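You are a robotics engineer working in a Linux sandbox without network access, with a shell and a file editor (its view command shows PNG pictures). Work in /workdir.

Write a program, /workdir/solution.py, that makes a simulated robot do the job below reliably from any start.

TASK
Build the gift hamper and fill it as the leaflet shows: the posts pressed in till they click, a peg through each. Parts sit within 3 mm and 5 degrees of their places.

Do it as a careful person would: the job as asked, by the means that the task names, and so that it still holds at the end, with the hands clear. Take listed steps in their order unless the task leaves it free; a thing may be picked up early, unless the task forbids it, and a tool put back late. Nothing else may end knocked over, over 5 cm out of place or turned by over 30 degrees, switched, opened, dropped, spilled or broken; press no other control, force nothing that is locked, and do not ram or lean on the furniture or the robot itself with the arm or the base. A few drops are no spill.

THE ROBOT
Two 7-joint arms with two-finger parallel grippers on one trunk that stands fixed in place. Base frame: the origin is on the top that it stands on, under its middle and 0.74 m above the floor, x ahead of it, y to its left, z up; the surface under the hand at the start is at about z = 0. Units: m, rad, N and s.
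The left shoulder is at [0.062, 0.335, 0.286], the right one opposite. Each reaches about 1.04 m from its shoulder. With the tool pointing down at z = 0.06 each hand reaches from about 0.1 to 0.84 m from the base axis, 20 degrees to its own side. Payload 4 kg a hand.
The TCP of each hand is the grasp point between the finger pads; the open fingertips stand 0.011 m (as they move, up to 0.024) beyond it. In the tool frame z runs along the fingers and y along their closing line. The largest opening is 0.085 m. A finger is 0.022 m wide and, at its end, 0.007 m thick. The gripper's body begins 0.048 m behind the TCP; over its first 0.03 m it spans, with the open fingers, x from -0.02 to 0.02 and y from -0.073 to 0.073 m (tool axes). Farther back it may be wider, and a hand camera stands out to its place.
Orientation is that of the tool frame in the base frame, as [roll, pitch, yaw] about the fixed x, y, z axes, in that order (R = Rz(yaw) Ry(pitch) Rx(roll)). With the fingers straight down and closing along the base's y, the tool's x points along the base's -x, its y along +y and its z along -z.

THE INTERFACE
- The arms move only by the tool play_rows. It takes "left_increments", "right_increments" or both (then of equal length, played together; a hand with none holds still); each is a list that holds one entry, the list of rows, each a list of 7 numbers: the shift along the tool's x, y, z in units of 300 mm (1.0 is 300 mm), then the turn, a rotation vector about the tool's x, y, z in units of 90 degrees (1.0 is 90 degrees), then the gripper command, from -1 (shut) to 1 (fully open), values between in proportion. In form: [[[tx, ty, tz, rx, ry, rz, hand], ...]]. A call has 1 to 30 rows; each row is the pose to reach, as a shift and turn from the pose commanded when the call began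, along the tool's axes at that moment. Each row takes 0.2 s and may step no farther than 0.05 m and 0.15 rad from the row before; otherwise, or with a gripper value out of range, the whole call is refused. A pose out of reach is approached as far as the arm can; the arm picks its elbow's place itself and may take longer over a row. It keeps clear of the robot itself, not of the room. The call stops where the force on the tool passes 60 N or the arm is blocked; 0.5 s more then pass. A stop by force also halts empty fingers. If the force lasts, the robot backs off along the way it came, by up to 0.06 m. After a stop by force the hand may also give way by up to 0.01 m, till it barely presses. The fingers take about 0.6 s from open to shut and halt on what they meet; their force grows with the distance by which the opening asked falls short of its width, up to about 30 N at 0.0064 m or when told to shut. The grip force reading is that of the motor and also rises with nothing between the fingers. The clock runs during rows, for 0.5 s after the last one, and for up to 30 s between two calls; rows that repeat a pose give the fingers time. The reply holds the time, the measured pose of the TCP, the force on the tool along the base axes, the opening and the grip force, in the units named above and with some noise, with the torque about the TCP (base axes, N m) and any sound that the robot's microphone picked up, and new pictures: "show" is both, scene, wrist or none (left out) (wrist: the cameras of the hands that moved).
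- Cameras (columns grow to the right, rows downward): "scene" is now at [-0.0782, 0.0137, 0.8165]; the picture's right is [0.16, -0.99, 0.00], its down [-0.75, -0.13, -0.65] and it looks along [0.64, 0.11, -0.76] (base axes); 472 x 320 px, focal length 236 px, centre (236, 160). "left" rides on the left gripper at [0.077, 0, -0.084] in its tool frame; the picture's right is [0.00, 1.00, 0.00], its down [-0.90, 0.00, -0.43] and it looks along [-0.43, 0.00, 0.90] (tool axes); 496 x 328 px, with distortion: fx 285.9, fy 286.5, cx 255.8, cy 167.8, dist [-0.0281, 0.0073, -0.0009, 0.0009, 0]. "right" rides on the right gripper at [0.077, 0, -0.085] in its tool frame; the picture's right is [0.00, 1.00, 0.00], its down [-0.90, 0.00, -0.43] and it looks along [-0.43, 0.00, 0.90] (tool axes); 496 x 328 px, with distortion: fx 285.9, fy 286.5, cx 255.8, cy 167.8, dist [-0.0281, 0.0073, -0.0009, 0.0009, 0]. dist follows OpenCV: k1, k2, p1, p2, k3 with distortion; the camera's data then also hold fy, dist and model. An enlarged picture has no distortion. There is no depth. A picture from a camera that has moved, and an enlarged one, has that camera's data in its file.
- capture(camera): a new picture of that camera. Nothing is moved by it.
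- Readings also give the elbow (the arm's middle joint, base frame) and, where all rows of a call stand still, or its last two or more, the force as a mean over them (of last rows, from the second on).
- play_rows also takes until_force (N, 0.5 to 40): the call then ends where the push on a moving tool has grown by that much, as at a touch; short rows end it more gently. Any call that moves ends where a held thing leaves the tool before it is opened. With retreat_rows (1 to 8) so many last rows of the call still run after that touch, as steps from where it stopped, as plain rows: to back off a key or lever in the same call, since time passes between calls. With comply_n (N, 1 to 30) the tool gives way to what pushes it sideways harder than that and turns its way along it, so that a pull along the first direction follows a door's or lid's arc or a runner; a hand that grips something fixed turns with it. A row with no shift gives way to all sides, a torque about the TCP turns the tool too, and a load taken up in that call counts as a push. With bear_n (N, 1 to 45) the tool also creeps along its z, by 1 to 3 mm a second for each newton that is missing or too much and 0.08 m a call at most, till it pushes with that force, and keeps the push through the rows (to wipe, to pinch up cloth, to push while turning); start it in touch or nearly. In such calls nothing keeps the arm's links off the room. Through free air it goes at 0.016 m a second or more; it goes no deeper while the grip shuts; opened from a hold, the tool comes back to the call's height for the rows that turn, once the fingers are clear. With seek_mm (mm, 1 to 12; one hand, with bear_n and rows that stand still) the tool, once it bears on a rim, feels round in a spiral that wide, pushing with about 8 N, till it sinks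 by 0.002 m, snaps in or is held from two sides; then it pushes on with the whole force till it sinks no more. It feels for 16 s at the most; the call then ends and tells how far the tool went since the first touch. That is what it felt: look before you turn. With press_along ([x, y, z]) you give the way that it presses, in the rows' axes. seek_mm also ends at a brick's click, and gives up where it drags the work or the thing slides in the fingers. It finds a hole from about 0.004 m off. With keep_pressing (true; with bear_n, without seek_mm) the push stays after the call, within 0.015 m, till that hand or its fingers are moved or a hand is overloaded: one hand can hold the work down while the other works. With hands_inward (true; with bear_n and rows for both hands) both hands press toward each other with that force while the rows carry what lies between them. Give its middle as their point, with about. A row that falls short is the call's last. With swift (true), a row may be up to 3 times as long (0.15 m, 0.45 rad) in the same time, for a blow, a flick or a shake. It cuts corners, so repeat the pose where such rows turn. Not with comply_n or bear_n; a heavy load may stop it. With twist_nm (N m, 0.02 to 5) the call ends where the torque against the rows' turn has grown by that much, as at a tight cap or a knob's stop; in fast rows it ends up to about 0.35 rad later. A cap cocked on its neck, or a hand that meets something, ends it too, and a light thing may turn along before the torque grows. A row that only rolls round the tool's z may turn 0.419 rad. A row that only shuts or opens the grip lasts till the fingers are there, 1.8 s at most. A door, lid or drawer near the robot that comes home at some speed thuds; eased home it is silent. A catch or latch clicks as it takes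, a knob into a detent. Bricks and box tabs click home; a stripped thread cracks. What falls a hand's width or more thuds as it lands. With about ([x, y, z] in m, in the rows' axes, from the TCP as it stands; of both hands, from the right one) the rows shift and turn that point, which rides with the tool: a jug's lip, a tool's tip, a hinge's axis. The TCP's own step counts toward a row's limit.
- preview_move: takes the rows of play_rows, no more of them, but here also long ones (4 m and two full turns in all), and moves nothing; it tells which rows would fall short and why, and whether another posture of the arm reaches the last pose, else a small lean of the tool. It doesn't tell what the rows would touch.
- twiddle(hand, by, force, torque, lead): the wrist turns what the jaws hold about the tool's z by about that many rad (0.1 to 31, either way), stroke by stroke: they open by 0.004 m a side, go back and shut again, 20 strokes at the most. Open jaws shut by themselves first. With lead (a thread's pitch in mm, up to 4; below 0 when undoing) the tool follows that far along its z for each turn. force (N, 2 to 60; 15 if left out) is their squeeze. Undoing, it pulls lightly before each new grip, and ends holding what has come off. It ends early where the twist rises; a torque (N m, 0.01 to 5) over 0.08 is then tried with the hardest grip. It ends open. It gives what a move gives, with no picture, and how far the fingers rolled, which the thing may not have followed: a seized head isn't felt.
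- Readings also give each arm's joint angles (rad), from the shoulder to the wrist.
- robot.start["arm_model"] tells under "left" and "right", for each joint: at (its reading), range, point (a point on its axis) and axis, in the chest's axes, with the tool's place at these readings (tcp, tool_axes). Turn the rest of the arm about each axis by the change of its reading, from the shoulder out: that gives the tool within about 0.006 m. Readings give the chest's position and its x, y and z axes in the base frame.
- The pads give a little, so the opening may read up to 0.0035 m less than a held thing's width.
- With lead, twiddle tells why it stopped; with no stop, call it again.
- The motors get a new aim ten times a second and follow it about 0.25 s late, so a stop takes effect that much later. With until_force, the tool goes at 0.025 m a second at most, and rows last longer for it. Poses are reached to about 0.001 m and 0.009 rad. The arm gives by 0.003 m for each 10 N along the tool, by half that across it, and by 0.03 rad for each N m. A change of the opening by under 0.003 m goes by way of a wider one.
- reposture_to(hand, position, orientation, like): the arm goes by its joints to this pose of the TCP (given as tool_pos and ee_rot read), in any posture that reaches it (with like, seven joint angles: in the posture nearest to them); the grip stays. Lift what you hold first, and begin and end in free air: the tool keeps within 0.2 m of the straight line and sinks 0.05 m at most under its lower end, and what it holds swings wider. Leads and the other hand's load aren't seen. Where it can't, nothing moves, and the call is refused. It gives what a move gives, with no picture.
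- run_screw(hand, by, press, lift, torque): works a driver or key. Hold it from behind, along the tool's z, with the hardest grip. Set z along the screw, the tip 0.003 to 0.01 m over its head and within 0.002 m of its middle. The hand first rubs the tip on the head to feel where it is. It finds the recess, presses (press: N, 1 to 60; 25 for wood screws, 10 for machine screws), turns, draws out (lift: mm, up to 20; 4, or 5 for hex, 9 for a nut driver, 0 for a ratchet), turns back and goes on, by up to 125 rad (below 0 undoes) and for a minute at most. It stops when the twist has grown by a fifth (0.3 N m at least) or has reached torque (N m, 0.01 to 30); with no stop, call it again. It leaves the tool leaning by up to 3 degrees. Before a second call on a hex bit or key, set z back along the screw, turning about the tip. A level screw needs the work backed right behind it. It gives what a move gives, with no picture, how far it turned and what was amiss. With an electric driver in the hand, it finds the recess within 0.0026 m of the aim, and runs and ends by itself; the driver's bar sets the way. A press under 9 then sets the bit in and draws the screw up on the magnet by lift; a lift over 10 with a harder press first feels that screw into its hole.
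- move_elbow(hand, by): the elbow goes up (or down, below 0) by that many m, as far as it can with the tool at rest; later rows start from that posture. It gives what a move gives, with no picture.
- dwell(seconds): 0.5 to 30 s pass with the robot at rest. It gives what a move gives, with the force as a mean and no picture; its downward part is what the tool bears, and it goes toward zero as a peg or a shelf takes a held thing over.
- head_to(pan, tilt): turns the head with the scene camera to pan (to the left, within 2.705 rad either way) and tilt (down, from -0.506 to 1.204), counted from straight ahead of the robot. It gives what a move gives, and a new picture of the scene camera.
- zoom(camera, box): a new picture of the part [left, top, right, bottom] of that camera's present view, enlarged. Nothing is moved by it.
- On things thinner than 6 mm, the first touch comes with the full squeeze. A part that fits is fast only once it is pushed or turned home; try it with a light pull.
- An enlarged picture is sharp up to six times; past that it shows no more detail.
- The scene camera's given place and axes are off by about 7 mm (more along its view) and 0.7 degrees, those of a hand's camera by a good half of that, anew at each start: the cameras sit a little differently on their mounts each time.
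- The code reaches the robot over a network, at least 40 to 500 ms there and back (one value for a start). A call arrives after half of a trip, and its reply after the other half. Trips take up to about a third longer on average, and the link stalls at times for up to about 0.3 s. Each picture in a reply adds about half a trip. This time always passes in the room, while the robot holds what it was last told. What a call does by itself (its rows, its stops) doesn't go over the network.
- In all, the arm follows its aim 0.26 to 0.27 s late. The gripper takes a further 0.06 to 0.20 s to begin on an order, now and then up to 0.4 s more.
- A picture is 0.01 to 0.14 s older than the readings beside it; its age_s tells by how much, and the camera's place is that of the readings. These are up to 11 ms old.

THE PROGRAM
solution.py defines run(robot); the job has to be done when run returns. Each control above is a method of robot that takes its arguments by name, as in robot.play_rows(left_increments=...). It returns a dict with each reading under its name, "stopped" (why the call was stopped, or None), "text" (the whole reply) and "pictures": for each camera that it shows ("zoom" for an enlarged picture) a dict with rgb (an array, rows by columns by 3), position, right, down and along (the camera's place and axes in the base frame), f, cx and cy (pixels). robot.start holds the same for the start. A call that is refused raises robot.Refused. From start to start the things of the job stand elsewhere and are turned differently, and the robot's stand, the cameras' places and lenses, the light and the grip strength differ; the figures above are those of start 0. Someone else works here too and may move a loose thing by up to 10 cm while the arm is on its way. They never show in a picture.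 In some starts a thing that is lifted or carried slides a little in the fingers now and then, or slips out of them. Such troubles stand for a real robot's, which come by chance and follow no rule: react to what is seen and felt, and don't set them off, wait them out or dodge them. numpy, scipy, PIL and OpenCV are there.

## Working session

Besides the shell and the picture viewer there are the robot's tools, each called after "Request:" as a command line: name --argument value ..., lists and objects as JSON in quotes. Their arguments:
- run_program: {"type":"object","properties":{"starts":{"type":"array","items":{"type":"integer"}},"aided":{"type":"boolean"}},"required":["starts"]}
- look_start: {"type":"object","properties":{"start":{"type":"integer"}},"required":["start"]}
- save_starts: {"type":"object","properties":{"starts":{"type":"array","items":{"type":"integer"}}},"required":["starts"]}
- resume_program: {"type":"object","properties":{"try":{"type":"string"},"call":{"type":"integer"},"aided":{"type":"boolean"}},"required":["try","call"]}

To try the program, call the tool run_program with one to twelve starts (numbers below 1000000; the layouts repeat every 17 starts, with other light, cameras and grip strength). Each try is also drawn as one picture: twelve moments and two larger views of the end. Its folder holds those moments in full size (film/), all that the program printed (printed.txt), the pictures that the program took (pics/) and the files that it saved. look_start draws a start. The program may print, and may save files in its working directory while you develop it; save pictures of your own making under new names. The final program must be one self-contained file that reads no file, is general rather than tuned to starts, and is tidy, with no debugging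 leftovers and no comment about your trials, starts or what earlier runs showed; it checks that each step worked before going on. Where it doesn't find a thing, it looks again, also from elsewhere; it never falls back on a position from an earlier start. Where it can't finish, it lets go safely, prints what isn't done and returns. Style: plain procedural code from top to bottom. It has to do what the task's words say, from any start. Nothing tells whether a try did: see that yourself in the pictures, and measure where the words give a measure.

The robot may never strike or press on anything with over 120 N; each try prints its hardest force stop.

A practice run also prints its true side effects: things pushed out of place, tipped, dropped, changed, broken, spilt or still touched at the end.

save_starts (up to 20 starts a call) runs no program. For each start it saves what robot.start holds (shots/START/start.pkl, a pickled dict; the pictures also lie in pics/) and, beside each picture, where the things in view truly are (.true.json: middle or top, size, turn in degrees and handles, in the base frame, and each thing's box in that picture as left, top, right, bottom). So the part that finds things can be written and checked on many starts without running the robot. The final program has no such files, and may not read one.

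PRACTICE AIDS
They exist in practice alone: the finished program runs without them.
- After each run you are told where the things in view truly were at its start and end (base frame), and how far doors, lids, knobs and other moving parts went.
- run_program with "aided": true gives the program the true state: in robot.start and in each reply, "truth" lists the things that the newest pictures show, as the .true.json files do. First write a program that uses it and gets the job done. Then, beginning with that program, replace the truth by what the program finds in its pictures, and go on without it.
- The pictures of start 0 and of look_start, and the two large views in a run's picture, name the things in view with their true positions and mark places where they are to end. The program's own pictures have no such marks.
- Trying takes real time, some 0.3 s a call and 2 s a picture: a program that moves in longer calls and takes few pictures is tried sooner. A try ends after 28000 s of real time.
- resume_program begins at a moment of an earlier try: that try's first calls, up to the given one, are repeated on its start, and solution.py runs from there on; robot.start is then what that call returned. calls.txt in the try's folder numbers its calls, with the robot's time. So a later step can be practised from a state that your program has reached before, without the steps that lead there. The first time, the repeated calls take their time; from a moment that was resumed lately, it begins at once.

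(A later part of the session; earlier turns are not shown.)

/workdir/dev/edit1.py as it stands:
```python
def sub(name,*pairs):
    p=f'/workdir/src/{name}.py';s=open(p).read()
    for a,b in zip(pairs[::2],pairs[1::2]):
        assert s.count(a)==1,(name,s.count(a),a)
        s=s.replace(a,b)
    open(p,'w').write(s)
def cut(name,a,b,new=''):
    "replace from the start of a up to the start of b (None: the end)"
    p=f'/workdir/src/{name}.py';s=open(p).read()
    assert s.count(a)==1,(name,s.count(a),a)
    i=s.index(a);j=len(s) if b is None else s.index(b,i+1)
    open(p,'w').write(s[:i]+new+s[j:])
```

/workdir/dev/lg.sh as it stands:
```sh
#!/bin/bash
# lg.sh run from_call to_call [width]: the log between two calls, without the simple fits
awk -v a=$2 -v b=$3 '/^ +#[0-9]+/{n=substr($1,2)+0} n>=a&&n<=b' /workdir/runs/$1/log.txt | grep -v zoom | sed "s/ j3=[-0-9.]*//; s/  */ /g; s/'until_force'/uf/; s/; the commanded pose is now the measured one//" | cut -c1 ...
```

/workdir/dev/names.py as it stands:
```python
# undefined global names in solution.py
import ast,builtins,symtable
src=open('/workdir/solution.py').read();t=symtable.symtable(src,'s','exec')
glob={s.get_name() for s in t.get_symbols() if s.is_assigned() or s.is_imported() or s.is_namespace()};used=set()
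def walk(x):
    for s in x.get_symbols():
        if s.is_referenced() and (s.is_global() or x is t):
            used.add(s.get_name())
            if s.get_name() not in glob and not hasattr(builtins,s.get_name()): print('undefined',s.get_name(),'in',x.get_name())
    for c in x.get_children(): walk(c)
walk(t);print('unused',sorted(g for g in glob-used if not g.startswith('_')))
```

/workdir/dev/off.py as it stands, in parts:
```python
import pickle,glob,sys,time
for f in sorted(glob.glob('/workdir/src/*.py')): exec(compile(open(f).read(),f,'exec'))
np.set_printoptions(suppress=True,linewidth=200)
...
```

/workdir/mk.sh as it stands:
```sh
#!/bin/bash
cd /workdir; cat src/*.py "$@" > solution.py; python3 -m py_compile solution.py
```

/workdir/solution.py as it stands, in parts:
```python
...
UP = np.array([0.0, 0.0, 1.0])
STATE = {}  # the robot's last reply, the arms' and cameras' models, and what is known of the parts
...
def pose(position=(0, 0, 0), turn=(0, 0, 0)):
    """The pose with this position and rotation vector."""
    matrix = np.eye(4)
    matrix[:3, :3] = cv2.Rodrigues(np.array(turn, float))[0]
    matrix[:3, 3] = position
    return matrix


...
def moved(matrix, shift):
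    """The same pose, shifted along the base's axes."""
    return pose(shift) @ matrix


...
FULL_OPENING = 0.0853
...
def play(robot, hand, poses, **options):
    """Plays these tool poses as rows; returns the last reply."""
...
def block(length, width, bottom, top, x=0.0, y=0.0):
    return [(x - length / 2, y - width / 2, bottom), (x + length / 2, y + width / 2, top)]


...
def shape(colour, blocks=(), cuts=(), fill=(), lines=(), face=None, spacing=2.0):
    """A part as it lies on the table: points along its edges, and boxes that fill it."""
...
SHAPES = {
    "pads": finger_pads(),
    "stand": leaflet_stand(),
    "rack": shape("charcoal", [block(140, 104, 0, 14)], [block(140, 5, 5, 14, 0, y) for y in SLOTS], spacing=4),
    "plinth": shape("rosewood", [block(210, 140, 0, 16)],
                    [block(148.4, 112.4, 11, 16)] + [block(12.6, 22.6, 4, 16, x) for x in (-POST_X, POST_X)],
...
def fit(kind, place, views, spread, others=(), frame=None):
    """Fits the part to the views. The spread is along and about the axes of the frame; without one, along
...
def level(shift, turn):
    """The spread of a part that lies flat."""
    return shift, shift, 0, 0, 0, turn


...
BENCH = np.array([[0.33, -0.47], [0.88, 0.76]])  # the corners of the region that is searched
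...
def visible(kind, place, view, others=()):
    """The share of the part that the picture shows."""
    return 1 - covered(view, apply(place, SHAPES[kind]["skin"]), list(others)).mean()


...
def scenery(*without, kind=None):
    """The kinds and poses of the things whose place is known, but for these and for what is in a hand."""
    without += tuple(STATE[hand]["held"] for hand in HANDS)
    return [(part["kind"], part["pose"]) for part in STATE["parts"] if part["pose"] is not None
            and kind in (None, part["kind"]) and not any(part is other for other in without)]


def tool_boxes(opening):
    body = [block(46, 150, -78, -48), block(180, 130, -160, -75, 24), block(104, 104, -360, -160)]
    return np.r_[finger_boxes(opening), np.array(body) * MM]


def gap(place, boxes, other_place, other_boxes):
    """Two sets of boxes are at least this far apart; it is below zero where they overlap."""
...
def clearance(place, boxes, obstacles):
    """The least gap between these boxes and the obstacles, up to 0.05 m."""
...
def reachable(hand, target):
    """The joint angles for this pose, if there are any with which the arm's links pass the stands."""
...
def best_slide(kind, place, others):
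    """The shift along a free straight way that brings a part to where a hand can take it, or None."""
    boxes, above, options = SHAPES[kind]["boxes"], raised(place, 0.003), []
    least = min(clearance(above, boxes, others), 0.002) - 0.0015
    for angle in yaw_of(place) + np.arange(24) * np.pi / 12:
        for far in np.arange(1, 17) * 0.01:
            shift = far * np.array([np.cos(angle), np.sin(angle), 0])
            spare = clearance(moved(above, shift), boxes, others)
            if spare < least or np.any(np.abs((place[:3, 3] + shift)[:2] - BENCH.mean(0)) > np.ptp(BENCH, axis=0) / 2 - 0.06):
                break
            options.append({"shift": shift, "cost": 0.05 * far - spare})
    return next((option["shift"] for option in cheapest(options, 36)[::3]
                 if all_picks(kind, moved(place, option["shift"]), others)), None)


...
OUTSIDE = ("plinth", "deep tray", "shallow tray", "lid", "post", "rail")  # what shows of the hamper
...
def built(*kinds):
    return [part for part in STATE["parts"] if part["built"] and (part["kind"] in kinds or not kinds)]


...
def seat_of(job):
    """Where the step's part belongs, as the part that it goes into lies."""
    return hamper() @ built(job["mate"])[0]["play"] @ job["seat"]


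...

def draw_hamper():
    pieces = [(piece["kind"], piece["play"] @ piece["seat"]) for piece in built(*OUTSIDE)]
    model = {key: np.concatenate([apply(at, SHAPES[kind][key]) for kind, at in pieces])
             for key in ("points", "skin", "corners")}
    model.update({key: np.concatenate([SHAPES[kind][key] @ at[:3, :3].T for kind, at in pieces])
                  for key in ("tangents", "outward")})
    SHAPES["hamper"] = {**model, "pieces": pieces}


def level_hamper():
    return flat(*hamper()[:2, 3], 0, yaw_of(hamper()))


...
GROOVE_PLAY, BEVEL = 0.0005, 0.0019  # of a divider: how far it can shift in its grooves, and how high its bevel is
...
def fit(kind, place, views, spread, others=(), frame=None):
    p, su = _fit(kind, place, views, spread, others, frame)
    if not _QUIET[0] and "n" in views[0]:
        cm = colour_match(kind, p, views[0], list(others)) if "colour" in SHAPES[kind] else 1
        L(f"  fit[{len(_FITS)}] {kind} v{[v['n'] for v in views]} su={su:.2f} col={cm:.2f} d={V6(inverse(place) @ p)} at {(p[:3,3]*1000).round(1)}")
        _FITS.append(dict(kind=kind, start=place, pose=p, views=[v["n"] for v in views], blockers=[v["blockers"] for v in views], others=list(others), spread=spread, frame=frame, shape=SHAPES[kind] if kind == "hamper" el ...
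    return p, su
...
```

Request:
resume_program --try "024_start309" --call 539

```text
start 309: the program ran to its end; ended at 959 s after 22 calls; force stops 0; side effects: none; picture: runs/027_start309/film.png
truly, at the start (base frame, m): hamper plinth middle [0.537, 0.115, 0.008], turned 91.0 degrees; deep hamper tray middle [0.468, 0.321, 0.03], turned 15.0 degrees; shallow hamper tray middle [0.499, -0.097, 0.021], turned 80.0 degrees; long notched divider middle [0.703, 0.174, 0.02], turned 101.0 degrees; short notched divider middle [0.728, 0.179, 0.02], turned 101.0 degrees; plain divider middle [0.779, 0.188, 0.018], turned 101.0 degrees; plain divider middle [0.754, 0.183, 0.018], turned 101.0 degrees; small dark honey jar middle [0.407, 0.482, 0.021], turned -35.0 degrees; small dark honey jar middle [0.547, 0.489, 0.021], turned -150.0 degrees; small pale honey jar middle [0.611, 0.273, 0.021], turned 146.0 degrees; small pale honey jar middle [0.463, 0.569, 0.021], turned -143.0 degrees; red tea bar middle [0.725, 0.36, 0.012], turned 158.0 degrees; green tea bar middle [0.642, 0.467, 0.012], turned 7.0 degrees; blue tea bar middle [0.723, 0.513, 0.012], turned -160.0 degrees; hamper lid middle [0.493, -0.319, 0.014], turned 108.0 degrees; bamboo peg middle [0.669, -0.362, 0.005], turned 102.0 degrees
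truly, at the end (base frame, m): hamper plinth middle [0.537, 0.117, 0.008], turned 91.0 degrees; deep hamper tray middle [0.536, 0.117, 0.041], turned -89.0 degrees; shallow hamper tray middle [0.537, 0.118, 0.086], turned 91.0 degrees; long notched divider middle [0.536, 0.117, 0.035], turned 91.0 degrees; short notched divider middle [0.536, 0.117, 0.035], turned 1.0 degrees; plain divider middle [0.536, 0.143, 0.087], turned -178.0 degrees; plain divider middle [0.537, 0.093, 0.087], turned -179.0 degrees; small dark honey jar middle [0.566, 0.081, 0.041], turned -33.0 degrees; small dark honey jar middle [0.506, 0.154, 0.041], turned -169.0 degrees; small pale honey jar middle [0.564, 0.156, 0.041], turned 102.0 degrees; small pale honey jar middle [0.509, 0.08, 0.041], turned -119.0 degrees; red tea bar middle [0.538, 0.067, 0.086], turned 91.0 degrees; green tea bar middle [0.537, 0.119, 0.086], turned 91.0 degrees; blue tea bar middle [0.536, 0.17, 0.086], turned -89.0 degrees; hamper lid middle [0.493, -0.319, 0.014], turned 108.0 degrees; bamboo peg middle [0.669, -0.362, 0.005], turned 102.0 degrees
The hamper is built and filled.
```

```bash
cd /workdir && dev/lg.sh 027_start309 0 250 170 | grep -v "fit\[" | tail -50
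```

```text
STEP 12 blue bar call 0 cpu 1
 > look_round cpu 1
 #1 t=916 l n=14 [507.2 180. 215. ] F [0.0, -1.3, 0.4] T [0.0, -0.03, 0.01] o=85.0/0
 #3 t=920 l n=14 [514.7 144.6 214.4] F [-0.1, 0.5, -0.3] T [-0.01, -0.02, 0.03] o=85.0/0
 #5 t=924 l n=13 [524.7 173.5 214.7] F [-0.6, -0.1, 0.0] T [0.0, -0.05, -0.02] o=85.0/0
 #6 t=926 l n=12 [532.7 199.1 214.9] F [-0.3, 0.2, 1.1] T [-0.01, 0.01, 0.01] o=85.0/0
 SEATED blue bar miss=2.7 [-1.86 -1.93 -0.28] [ 0. -0.2 0.6]
 > centre_bar blue bar blue bar cpu 3
 > press_on cpu 3
 #8 t=930 l n=1 [532.9 198.8 214.1] F [-0.4, 0.2, 0.3] T [0.03, 0.0, 0.01] o=0.0/33
 #9 t=932 l n=10 [538.4 172.1 153. ] F [0.2, -0.3, -0.3] T [-0.01, -0.03, 0.03] o=0.0/33
 #10 t=934 l n=3 [537.5 170.4 129.4] F [-0.3, 0.3, 0.4] T [0.03, 0.0, 0.0] o=0.0/33
 lined up [-0.06 0.69 0.8 ] [ 1.6 -0. -0.7]
 #11 t=936 l n=13 {uf: 2.5} [537.4 170.4 121.8] F [-0.6, 0.1, 0.2] T [0.03, 0.01, 0.02] o=0.0/33 stopped in row 11 (left hand): UF
 #12 t=938 l n=7 {'bear_n': 7, 'press_along': [0.0, 0.0, 1.0]} [537.5 170.3 121.8] F [0.5, 1.7, 6.4] T [0.05, 0.06, -0.04] o=0.0/31
 #13 t=940 l n=4 [535.4 168.9 148.1] F [0.4, 0.0, -0.6] T [-0.04, 0.04, 0.01] o=0.0/33
 > look_round cpu 3
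 #14 t=942 l n=8 [506.1 178.5 215.7] F [0.3, -0.7, -0.1] T [0.0, 0.0, -0.01] o=0.0/33
 #15 t=944 l n=1 [506.3 178.5 215.6] F [0.7, -0.3, -0.3] T [-0.02, -0.02, -0.02] o=85.1/0
 #17 t=947 l n=14 [515.7 145.6 214.3] F [1.3, 0.5, 0.7] T [0.02, -0.02, -0.01] o=85.1/0
 #19 t=951 l n=13 [524.9 174.4 214.8] F [-0.4, -0.3, 0.0] T [-0.05, 0.0, -0.03] o=85.1/0
 #20 t=954 l n=12 [533.9 198.8 215.2] F [-1.0, -0.8, -0.4] T [0.01, 0.03, -0.03] o=85.1/0
 SEATED blue bar miss=1.2 [-0.33 -1.18 -0.46] [ 0.5 -0.1 0.4]
 PLAY [0.64 0.76 0. ] [0. 0. 0.] [1.34 0.38 0. ] [0. 0. 2.5]
 > withdraw cpu 6
 #22 t=959 l n=14 [499.7 599.3 340.8] F [0.3, -0.1, 0.0] T [0.04, 0.03, 0.0] o=85.1/0
END call 22 cpu 5.594788716 peak MB 188
```

```bash
cd /workdir && export OMP_NUM_THREADS=1 OPENBLAS_NUM_THREADS=1 && ./mk.sh && python3 dev/names.py; awk 'length>120{print FILENAME":"FNR": "length": "$0}' src/*.py; cat dev/plan3.py; (python3 -m pyflakes solution.py || true) 2>&1 | head; for f in src/*.py; do echo $f; head -3 $f | cat -A | cut -c1-40 | tr '\n' ' '; echo; tail -3 $f | cat -A | cut -c1-40| tr '\n' ' '; echo; done
```

```text
unused ['run']
src/30_shapes.py:89: 125:     return shape(colour, [block(104, 43, 0, 24)], lines=[np.array([(-20, y, 24.15), (20, y, 24.15), UP]) for y in (-14, 14)])
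src/50_finding.py:81: 122:         if len(best) < count and all(np.hypot(x - b[0], y - b[1]) > 0.012 or abs(np.sin(yaw - b[2])) > 0.3 for b in best):
src/57_locate.py:40: 122:     return np.array([[cv2.distanceTransform(np.uint8(~(edge & way)), cv2.DIST_L2, 5) for way in along] for edge in edges])
src/57_locate.py:47: 121:     alike = [number for number, (other, _) in enumerate(known) if other == "stand" or colours & SHAPES[other]["colours"]]
src/60_clear.py:25: 123:     distances -= (np.ptp(boxes, axis=1) @ np.abs(own @ axes))[:, None] / 2 + np.ptp(other_boxes, axis=1) @ np.abs(axes) / 2
src/65_plan.py:235: 126:             if spare < least or np.any(np.abs((place[:3, 3] + shift)[:2] - BENCH.mean(0)) > np.ptp(BENCH, axis=0) / 2 - 0.06):
src/65_plan.py:271: 124:             gaps = (gap(pick["pose"] @ pose((0, 0, -back)), boxes[0], turn @ grasp["pose"] @ pose((0, 0, -ahead)), boxes[1])
src/70_sight.py:12: 122: VANTAGES = ((0.45, 0), (0.15, 1.3), (0.15, -1.3), (0.85, 0), (0.1, 0), (0.5, -1.1), (0.5, 1.1), (0.85, 0.9), (0.85, -0.9),
src/70_sight.py:198: 122:     """Notes the part as built in, measures how the trays and the lid lie within their play, and draws the hamper anew."""
src/70_sight.py:231: 124:         fits = [fit("hamper", start, [view], level(0.01, 0.09)) for start in starts if visible("hamper", start, view) > 0.6]
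src/70_sight.py:238: 126:     return fit("hamper", level_hamper(), views, (spread, spread, 0.0005, 0.002, 0.002, 6 * spread), scenery(*built(*OUTSIDE)))
src/70_sight.py:255: 121:                 and reachable(hand, place) is not None and clearance(place, tool_boxes(FULL_OPENING), scenery()) > 0.01):
src/80_handle.py:52: 122:     STATE[hand].update({"held": part, "in hand": in_hand, "settled": in_hand, "planned": in_hand, "width": plan["width"]})
src/80_handle.py:154: 121:     before = pose(-way * job["way"] + (0.008 * seat_of(job)[:3, 1] + 0.009 * UP if "divider" in kind else -0.0015 * way))
src/80_handle.py:218: 123:         weights *= 0.03 + stopped * (overlap > 0) * np.exp(-0.5 * ((depth - np.maximum(0, BEVEL - overlap)) / 0.0003) ** 2)
# dry run of the routes: overview, hover, first aim pose
exec(open('/workdir/dev/plan.py').read())
def follow(robot,hand,rows): STATE[hand]['tool']=rows[-1]
STATE0=1
def reading(h,n): return np.ones(7) if n=='joint angles' else np.array(STATE['reply'][h+'_'+n])
def raise_elbow(*a): pass
def set_opening(robot,hand,o): STATE['reply'][hand+'_opening']=o
def look(robot,hand,*t): return {**STATE[hand]['whole view'],'tool':tool(hand)}
def look_round(*a): NOTE.append('ROUND');return [None]
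for s in map(int,sys.argv[2:]):
    setup(s);out=[];STATE['working']='left';STATE['attempts']=[]
    for h in HANDS: STATE[h]['tool']=PARKED[h]
    for n,job in enumerate(STEPS):
      if n>=int(sys.argv[1]):
        STATE['attempts']=[]
        for attempt in range(4):
            part,txt=dry(job)
            if part is None: out.append(txt);break
            try:
                part,plan=choose(None,job);h=plan['hand'];STATE['attempts'].append(plan);NOTE.clear();where='ov'
                overview(None,h,goals_of(job)[0]@plan['pose']);where='grip'
                aim=part['pose']@plan['turn']@plan['aim'];set_opening(None,h,plan['opening']);travel(None,h,moved(aim,HOVER*way_out(aim)))
                set_opening(None,h,plan['width']);STATE[h].update({'held':part,'in hand':inverse(plan['pose']),'tool':lifted(h,aim,aim[2,3]+HOVER)});where='aim'
                way=hamper()[:3,:3]@job['along']
                travel(None,h,moved(holding_at(h,moved(seat_of(job),-way*(job['way']+(0.009 if 'divider' in job['kind'] else 0.0015)))),0.035*UP+stand_off(job)))
                STATE[h]['held']=None;at=holding_at(h,raised(seat_of(job),job['drop']));STATE[h]['tool']=lifted(h,at,at[2,3]+HOVER)
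                vs=vantages(h,middle_of(job['kind'],seat_of(job)),0.24)[:3];old=part['pose'];part['pose']=seat_of(job);where='round'
                for v in vs: travel(None,h,v);set_opening(None,h,0.085)
                out.append(job['kind'][:2]+':'+txt+''.join(x for x in NOTE if x=='ROUND')+(f'V{len(vs)}' if len(vs)<3 else ''));break
            except Setback as e:
                out.append(f"{job['kind'][:2]}:{txt}!{where}")
                for h in HANDS: STATE[h]['held']=None;STATE[h]['tool']=PARKED[h]
      else: part=None
      if part is None: part=[p for p in STATE['parts'] if p['kind']==job['kind'] and not p['built']][0]
      part.update(built=True,seat=job['seat'],play=np.eye(4));put_hamper(hamper());draw_hamper()
    print(s,*out,flush=True)
python3.13: No module named pyflakes
src/10_geometry.py
"""Builds the gift hamper of the leaflet $ Every part is found in the wrist cameras 
    return flat(*position, yaw) @ pose(t $ $ 
src/20_arm.py
# -------------------------------------- $ WRIST = 0.3095  # from the wrist's bendi 
        play(robot, hand, [tool(hand)])$ $ $ 
src/30_shapes.py
# -------------------------------------- $ ROUNDING = 0.15  # the edges are eased,  
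$ def turned_over(kind):$     return about(middle_of(kind), (np.pi 
src/40_vision.py
# -------------------------------------- $ def camera_of(picture):$ 
            STATE[hand]["mount"] = STATE         places = [place @ change for pla     return places[:len(parts)]$ 
src/50_finding.py
$ $ # -------------------------------------- 
        if len(best) < count and all(np.             best.append((x, y, yaw))$     return [flat(x, y, 0, yaw) for x, y, 
src/55_detect.py
$ $ def visible(kind, place, view, others=() 
                for x in (-0.04, 0, 0.04         place = max(fits, key=lambda res         STATE["parts"].append(new_part(" 
src/57_locate.py
$ $ # -------------------------------------- 
    if norm(lean) < (0.15 if kind == "pe         return raised(level_place, -unde     return place$ 
src/60_clear.py
$ $ # -------------------------------------- 
$ $ PARKED = {"left": pointing_down((0.5, 0. 
src/65_plan.py
$ $ # -------------------------------------- 
    return None$ $ $ 
src/68_steps.py
$ $ # -------------------------------------- 
    step("peg", "post", -POST_X, 0, SHOU     step("peg", "post", POST_X, 0, SHOUL ]$ 
src/70_sight.py
$ $ # -------------------------------------- 
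        raise Setback(f"the {kind} is no     part["pose"] = place$     return views$ 
src/80_handle.py
$ $ # -------------------------------------- 
        reached = press_on(robot, apply(         if not STATE["clicked"] and reac             raise Setback("the post did  
src/90_main.py
$ $ # -------------------------------------- 
        print(f"The work could not begin     withdraw(robot)$     print("Not done: " + ", ".join(job[" 
```

```bash
cd /workdir && export OMP_NUM_THREADS=1 OPENBLAS_NUM_THREADS=1 && (timeout 500 python3 dev/plan3.py 0 0 1 2 3 4 5 6 7 8 > /tmp/p1.txt 2>&1 &) ; timeout 500 python3 dev/plan3.py 0 9 10 11 12 13 14 15 16 > /tmp/p2.txt 2>&1; sleep 20; cat /tmp/p1.txt /tmp/p2.txt | cut -c1-260
```

```text
0 de:l0.0 lo:l0.0 sh:l0.0 pa:l1.0 da:l1.0 da:l2.0 pa:l1.5 sh:l0.0 pl:l0.5 pl:l1.2 re:l0.5 gr:l0.1 bl:l0.5 li:r0.0 po:l0.6 po:l0.6 ra:l0.0[pick:l3.0 down(0.57,-0.12)]<8s> pe:r0.5 pe:l0.5[pick:r0.1 down(0.57,-0.18)]
1 de:l0.0 lo:l0.0 sh:l0.0 pa:l1.0 da:l1.0 da:l1.4 pa:l1.0 sh:r0.0 pl:l0.5 pl:l1.4 re:l1.2 gr:l0.1 bl:l0.5 li:r0.0 po:l0.6 po:l1.9 ra:l0.0[pick:r2.3 down(0.57,-0.06)]<7s> pe:r0.5 pe:l0.5[pick:r1.0 down(0.57,-0.18)]
2 de:l0.0 lo:l0.0 sh:l0.0 pa:l1.0 da:l1.0 da:l1.0 pa:l2.0 sh:l0.0 pl:l1.1 pl:l2.2 re:l1.4 gr:l0.1 bl:l0.5 li:r0.5 po:r0.9 po:l1.7 ra:l0.0[pick:r2.9 down(0.57,-0.06)]<7s> pe:r0.5 pe:l0.5[pick:r0.0 down(0.57,-0.18)]
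3 de:l0.0 lo:l0.0 sh:l0.0 pa:l1.0 da:l1.0 da:l1.0 pa:l1.0 sh:l0.0 pl:l1.3 pl:l2.3 re:l0.5 gr:l0.1 bl:l0.6 li:r0.0 po:l0.6 po:l0.9 ra:r1.6 pe:r0.5 pe:l0.5[pick:r2.7 down(0.57,-0.18)]
4 de:l0.0 lo:l0.0 sh:l0.3 pa:l1.0 da:l1.0 da:l1.6 pa:l1.0 sh:l0.0 pl:l2.0 pl:l3.3 re:l0.5 gr:l1.5 bl:l0.5 li:r0.0 po:l1.3 po:l1.2[pick:l0.6 down(0.57,-0.30)]<13s> ra:r1.5 pe:l0.6[pick:r0.0 down(0.57,-0.12)]<5s> pe:r0.5
5 de:l0.0 lo:l0.0 sh:l0.1 pa:l1.0 da:l1.0 da:l2.0 pa:l2.2 sh:l0.0 pl:l1.9 pl:l3.1 re:l0.5 gr:l0.1 bl:l0.5 li:r0.0 po:l0.0 po:l0.6 ra:r0.0[pick:r1.4 down(0.57,-0.18)]<7s> pe:r0.5 pe:l0.5[pick:r1.1 down(0.57,-0.18)]
6 de:l0.0 lo:l0.0 sh:l0.0 pa:l1.0 da:l1.0 da:l2.6 pa:l1.0 sh:l0.0 pl:l1.1 pl:l2.3 re:l0.5 gr:l0.1 bl:l0.5 li:r0.5 po:r1.6 po:l0.6 ra:r1.8 pe:r0.5 pe:l0.5[pick:r0.0 down(0.57,-0.18)]
7 de:l0.0 lo:l0.0 sh:l0.0 pa:l1.0 da:l1.0 da:l2.7 pa:l1.4 sh:l0.0 pl:l0.5 pl:l0.5 re:l0.9 gr:l0.1 bl:l0.5 li:r0.0 po:l0.6 po:l0.9 ra:l0.0[pick:l2.1 down(0.71,0.42)]<10s> pe:r0.5 pe:l0.5[pick:r0.5 down(0.57,-0.18)]
8 de:l0.0 lo:l0.0 sh:l0.0 pa:l1.0 da:l1.0 da:l1.5 pa:l1.0 sh:r0.0 pl:l1.4 pl:l2.7 re:l0.5 gr:l0.1 bl:l0.6 li:r0.0 po:l0.6 po:l0.9 ra:l0.0[pick:r2.2 down(0.57,-0.12)]<6s> pe:r0.5 pe:l0.5[pick:r0.0 down(0.57,-0.18)]
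9 de:l0.0 lo:l0.0 sh:l0.6 pa:l1.0 da:l1.0 da:l2.0 pa:l1.0 sh:l0.0 pl:l2.4 pl:l3.7 re:l0.5 gr:l0.1 bl:l0.5 li:r0.5 po:l0.6 po:l0.9 ra:l0.0[pick:l1.8 down(0.71,0.36)]<11s> pe:r0.5 pe:l0.5[pick:r0.5 down(0.57,-0.18)]
10 de:l0.0 lo:l0.0 sh:l0.0 pa:l1.0 da:l1.0 da:l1.0 pa:l2.6 sh:l0.0 pl:l1.6 pl:l2.6 re:l0.5 gr:l0.1 bl:l0.5[pick:l2.2 down(0.57,0.54)] li:r0.2 po:r1.0 po:l0.9 ra:l0.0[pick:r1.8 down(0.57,-0.12)]<6s> pe:r0.5 pe:l0.5[pick:r0.0 down(0.57,-0.18)]
11 de:l0.0 lo:l0.0 sh:l0.4 pa:l1.0 da:l1.0 da:l1.8 pa:l2.4 sh:l0.0 pl:l2.1 pl:l3.4 re:l0.5 gr:l0.1 bl:l0.5 li:r0.5 po:r1.0 po:l1.1 ra:l0.0[pick:l2.7 down(0.71,0.42)]<10s> pe:r0.5 pe:l0.5[pick:r0.0 down(0.57,-0.18)]
12 de:l0.0 lo:l0.0 sh:l0.9 pa:l1.0 da:l1.0 da:l2.0 pa:l1.0 sh:l0.0 pl:l2.9 pl:l4.3 re:l0.5 gr:l0.4 bl:l0.5 li:r0.5 po:r0.9 po:l0.9 ra:l0.0[pick:r2.1 down(0.57,-0.12)]<6s> pe:r0.5 pe:l0.5[pick:r0.0 down(0.57,-0.18)]
13 de:l0.0 lo:l0.0 sh:l0.0 pa:l1.0 da:l1.0 da:l1.0[pick:l1.0 down(0.57,0.36)] pa:l2.0 sh:l0.0 pl:l1.0 pl:l1.6 re:l0.5 gr:l0.1 bl:l0.5 li:r0.0 po:l0.6 po:l0.6 ra:r1.6 pe:r0.5 pe:l0.5[pick:r1.2 down(0.57,-0.18)]
14 de:l0.0 lo:l0.0 sh:l0.0 pa:l1.0 da:l1.0 da:l2.7 pa:l2.0 sh:l0.0 pl:l0.6 pl:l1.5 re:l0.5 gr:l0.1 bl:l0.5 li:r0.0 po:l1.0 po:l1.2[pick:l0.6 down(0.57,-0.30)]<12s> ra:l0.0[pick:r2.6 down(0.57,-0.12)]<8s> pe:l0.5[pick:r0.0 down(0.57,-0.12)]<4s> pe:r0.5
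15 de:l0.0 lo:l0.0 sh:l0.0 pa:l1.0 da:l1.0 da:l1.0 pa:l1.0 sh:l0.0 pl:l1.1 pl:l2.1 re:l1.4 gr:l0.1 bl:l0.5 li:r0.5 po:l0.6 po:l1.4 ra:r1.8 pe:r0.5 pe:l0.5[pick:r0.5 down(0.57,-0.18)]
16 de:l0.0 lo:l0.0 sh:l0.4 pa:l1.0 da:l1.0 da:l2.0 pa:l2.0 sh:l0.0 pl:l2.1 pl:l3.5 re:l1.5 gr:l0.1 bl:l0.5 li:r0.5 po:l0.0 po:l0.3 ra:r2.0 pe:r0.5 pe:l0.5[pick:r0.0 down(0.57,-0.18)]
```

```bash
cd /workdir && export OMP_NUM_THREADS=1 OPENBLAS_NUM_THREADS=1 && cp -r src dev/src_bak_027 && python3 - <<'E'
exec(open('/workdir/dev/edit1.py').read())
sub('30_shapes','''    return shape(colour, [block(104, 43, 0, 24)], lines=[np.array([(-20, y, 24.15), (20, y, 24.15), UP]) for y in (-14, 14)])
''','''    label = [np.array([(-20, y, 24.15), (20, y, 24.15), UP]) for y in (-14, 14)]
    return shape(colour, [block(104, 43, 0, 24)], lines=label)
''')
sub('50_finding','''        if len(best) < count and all(np.hypot(x - b[0], y - b[1]) > 0.012 or abs(np.sin(yaw - b[2])) > 0.3 for b in best):
''','''        if len(best) < count and all(np.hypot(x - other[0], y - other[1]) > 0.012 or abs(np.sin(yaw - other[2])) > 0.3
                                     for other in best):
''')
sub('57_locate','''    return np.array([[cv2.distanceTransform(np.uint8(~(edge & way)), cv2.DIST_L2, 5) for way in along] for edge in edges])
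''','''    return np.array([[cv2.distanceTransform(np.uint8(~(edge & way)), cv2.DIST_L2, 5) for way in along]
                     for edge in edges])
''','''    alike = [number for number, (other, _) in enumerate(known) if other == "stand" or colours & SHAPES[other]["colours"]]
''','''    alike = [number for number, (other, _) in enumerate(known)
             if other == "stand" or colours & SHAPES[other]["colours"]]
''')
sub('60_clear','''    distances -= (np.ptp(boxes, axis=1) @ np.abs(own @ axes))[:, None] / 2 + np.ptp(other_boxes, axis=1) @ np.abs(axes) / 2
    return distances.max(2).min()
''','''    extents = (np.ptp(boxes, axis=1) @ np.abs(own @ axes))[:, None] + np.ptp(other_boxes, axis=1) @ np.abs(axes)
    return (distances - extents / 2).max(2).min()
''')
sub('65_plan','''            spare = clearance(moved(above, shift), boxes, others)
            if spare < least or np.any(np.abs((place[:3, 3] + shift)[:2] - BENCH.mean(0)) > np.ptp(BENCH, axis=0) / 2 - 0.06):
''','''            spare, spot = clearance(moved(above, shift), boxes, others), (place[:3, 3] + shift)[:2]
            if spare < least or np.any(spot < BENCH[0] + 0.06) or np.any(spot > BENCH[1] - 0.06):
''','''            gaps = (gap(pick["pose"] @ pose((0, 0, -back)), boxes[0], turn @ grasp["pose"] @ pose((0, 0, -ahead)), boxes[1])
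''','''            gaps = (gap(pick["pose"] @ pose((0, 0, -back)), boxes[0],
                        turn @ grasp["pose"] @ pose((0, 0, -ahead)), boxes[1])
''')
sub('70_sight','''VANTAGES = ((0.45, 0), (0.15, 1.3), (0.15, -1.3), (0.85, 0), (0.1, 0), (0.5, -1.1), (0.5, 1.1), (0.85, 0.9), (0.85, -0.9),
            (1.1, 0), (-0.15, 0), (-0.15, -1.3), (-0.15, 1.3), (-0.4, 0), (-0.4, 0.9), (-0.4, -0.9))  # lean and spin
''','''VANTAGES = (  # the hand's lean and spin
    (0.45, 0), (0.15, 1.3), (0.15, -1.3), (0.85, 0), (0.1, 0), (0.5, -1.1), (0.5, 1.1), (0.85, 0.9), (0.85, -0.9),
    (1.1, 0), (-0.15, 0), (-0.15, -1.3), (-0.15, 1.3), (-0.4, 0), (-0.4, 0.9), (-0.4, -0.9))
''','''    """Notes the part as built in, measures how the trays and the lid lie within their play, and draws the hamper anew."""
''','''    """Notes the part as built in, and measures how the trays and the lid lie within their play."""
''','''        fits = [fit("hamper", start, [view], level(0.01, 0.09)) for start in starts if visible("hamper", start, view) > 0.6]
''','''        fits = [fit("hamper", start, [view], level(0.01, 0.09))
                for start in starts if visible("hamper", start, view) > 0.6]
''','''    return fit("hamper", level_hamper(), views, (spread, spread, 0.0005, 0.002, 0.002, 6 * spread), scenery(*built(*OUTSIDE)))
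''','''    spreads = spread, spread, 0.0005, 0.002, 0.002, 6 * spread
    return fit("hamper", level_hamper(), views, spreads, scenery(*built(*OUTSIDE)))
''','''                and reachable(hand, place) is not None and clearance(place, tool_boxes(FULL_OPENING), scenery()) > 0.01):
''','''                and reachable(hand, place) is not None
                and clearance(place, tool_boxes(FULL_OPENING), scenery()) > 0.01):
''','''def draw_hamper():
''','''def draw_hamper():
    """Joins the shapes of the built parts that show from outside into one."""
''')
sub('80_handle','''    STATE[hand].update({"held": part, "in hand": in_hand, "settled": in_hand, "planned": in_hand, "width": plan["width"]})
''','''    STATE[hand].update({"held": part, "width": plan["width"],
                        "in hand": in_hand, "settled": in_hand, "planned": in_hand})
''','''    before = pose(-way * job["way"] + (0.008 * seat_of(job)[:3, 1] + 0.009 * UP if "divider" in kind else -0.0015 * way))
''','''    margin = 0.008 * seat_of(job)[:3, 1] + 0.009 * UP if "divider" in kind else -0.0015 * way
    before = pose(margin - way * job["way"])
''','''        weights *= 0.03 + stopped * (overlap > 0) * np.exp(-0.5 * ((depth - np.maximum(0, BEVEL - overlap)) / 0.0003) ** 2)
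''','''        misfit = (depth - np.maximum(0, BEVEL - overlap)) / 0.0003
        weights *= 0.03 + stopped * (overlap > 0) * np.exp(-0.5 * misfit ** 2)
''')
import glob
files=sorted(glob.glob('/workdir/src/*.py'))
for i,f in enumerate(files):
    t=open(f).read().strip('\n')+'\n'
    open(f,'w').write(('\n\n' if i else '')+t)
E
./mk.sh && python3 dev/names.py; awk 'length>120' solution.py | wc -l; wc -l solution.py; grep -n -B3 "^# -----" solution.py | grep -v "^--$" | cut -c1-70 | head -90; grep -n "open(\|pickle\|import " solution.py; grep -n "#" solution.py | grep -v "# ------" | cut -c1-170
```

```text
unused ['run']
0
2341 solution.py
21-    """A step did not work; it may be tried again."""
22-
23-
24:# ---------------------------------------------------------------- 
92-    return flat(*position, yaw) @ pose(turn=(0, -lean, 0)) @ np.dia
93-
94-
95:# ---------------------------------------------------------------- 
151-    return None
152-
153-
154:# ----------------------------------------------------------------
256-        play(robot, hand, [tool(hand)])
257-
258-
259:# ----------------------------------------------------------------
425-    return about(middle_of(kind), (np.pi, 0, 0))
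426-
427-
428:# ----------------------------------------------------------------
534-    return lost
535-
536-
537:# ----------------------------------------------------------------
701-    return places[:len(parts)]
702-
703-
704:# ----------------------------------------------------------------
889-        STATE["parts"].append(new_part("stand", flat(*place[:2, 3]
890-
891-
892:# ----------------------------------------------------------------
1069-    return place
1070-
1071-
1072:# ---------------------------------------------------------------
1199-PARKED = {"left": pointing_down((0.5, 0.6, 0.34), 0, 0.2), "right
1200-
1201-
1202:# ---------------------------------------------------------------
1483-    return None
1484-
1485-
1486:# ---------------------------------------------------------------
1525-]
1526-
1527-
1528:# ---------------------------------------------------------------
1841-    return views
1842-
1843-
1844:# ---------------------------------------------------------------
1971-    raise Setback(f"there is no room to put the {kind} down")
1972-
1973-
1974:# ---------------------------------------------------------------
2182-            raise Setback("the post did not click home")
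2183-
2184-
2185:# ---------------------------------------------------------------
7:import itertools
9:import cv2
10:import numpy as np
11:from scipy.optimize import linear_sum_assignment
12:from scipy.spatial.transform import Rotation
17:STATE = {}  # the robot's last reply, the arms' and cameras' models, and what is known of the parts
97:WRIST = 0.3095  # from the wrist's bending joint to the TCP
98:REACH = 0.728  # from the shoulder to that joint, with the elbow still a little bent
261:ROUNDING = 0.15  # the edges are eased, so that they show a little inside the drawing
393:POST_X = 88  # the mortises, from the plinth's middle
395:SLOTS = (-39, -13, 13, 39)  # the rack's slots, from its middle
570:    if view["clear"] is not None:  # an edge whose crest is masked goes with its flanks
706:# Colours as (log red/green, log blue/green, log brightness), less those of the mat.
711:BENCH = np.array([[0.33, -0.47], [0.88, 0.76]])  # the corners of the region that is searched
894:RESTS = [pose(turn=np.pi / 2 * np.array(turn)) for turn in  # each side of a part can be down
1191:    if reading(hand, "joint angles")[5] < 0 and not STATE[hand]["held"]:  # the wrist has flipped over
1204:HOVER = 0.06  # the hand comes and goes straight over this height
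1205:SPARE = 0.014  # the fingers are this much wider than the part when it goes from hand to hand
1281:PINCHES = {  # for a part that has fallen, or that is hard to reach
1488:RELEASE = 0.004  # the fingers open by this much to let go
1489:RECESS, DEEP_FLOOR, DEEP_RIM, SHALLOW_FLOOR, SHALLOW_RIM, SHOULDER = 11, 20, 70, 74, 106, 156  # heights in the hamper
1532:OUTSIDE = ("plinth", "deep tray", "shallow tray", "lid", "post", "rail")  # what shows of the hamper
1537:VANTAGES = (  # the hand's lean and spin
1691:    swing_of = 0.5 if "divider" in kind else 15  # a divider is seen on edge, which hides its swing
1976:GROOVE_PLAY, BEVEL = 0.0005, 0.0019  # of a divider: how far it can shift in its grooves, and how high its bevel is
1977:WALLS = np.array([77, 59, 0]) * MM  # the middles of a tray's walls, from its own
2025:    if 0.001 < early < 0.012:  # met so soon, the part has slid down in the fingers
2050:    guesses = np.random.default_rng(0).normal(size=(8000, 4)) * (0.0008, 0.0008, 0.0003, 0.004)  # x, y, z, yaw
2099:            # Drawn back, a divider that has caught in its grooves would lift the tray.
2103:            break  # a tray or the lid is safe on the rim, and can be taken from there afresh
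2223:    lose(part, part["pose"])  # it may not lie as it seemed to
2271:        # A divider's height is felt better than it is seen.
```

```bash
cd /workdir && export OMP_NUM_THREADS=1 OPENBLAS_NUM_THREADS=1 && timeout 300 python3 dev/plan3.py 0 3 | cut -c1-250 && ./mk.sh && cp solution.py dev/final_028.py && md5sum solution.py && tail -5 solution.py
```

```text
3 de:l0.0 lo:l0.0 sh:l0.0 pa:l1.0 da:l1.0 da:l1.0 pa:l1.0 sh:l0.0 pl:l1.3 pl:l2.3 re:l0.5 gr:l0.1 bl:l0.6 li:r0.0 po:l0.6 po:l0.9 ra:r1.6 pe:r0.5 pe:l0.5[pick:r2.7 down(0.57,-0.18)]
203bce57cf394ac8e3b4cfadae584b2c  solution.py
            to_do.pop(0)
    except (Setback, robot.Refused) as setback:
        print(f"The work could not begin: {setback}.")
    withdraw(robot)
    print("Not done: " + ", ".join(job["kind"] for job in to_do) + "." if to_do else "The hamper is built and filled.")
```

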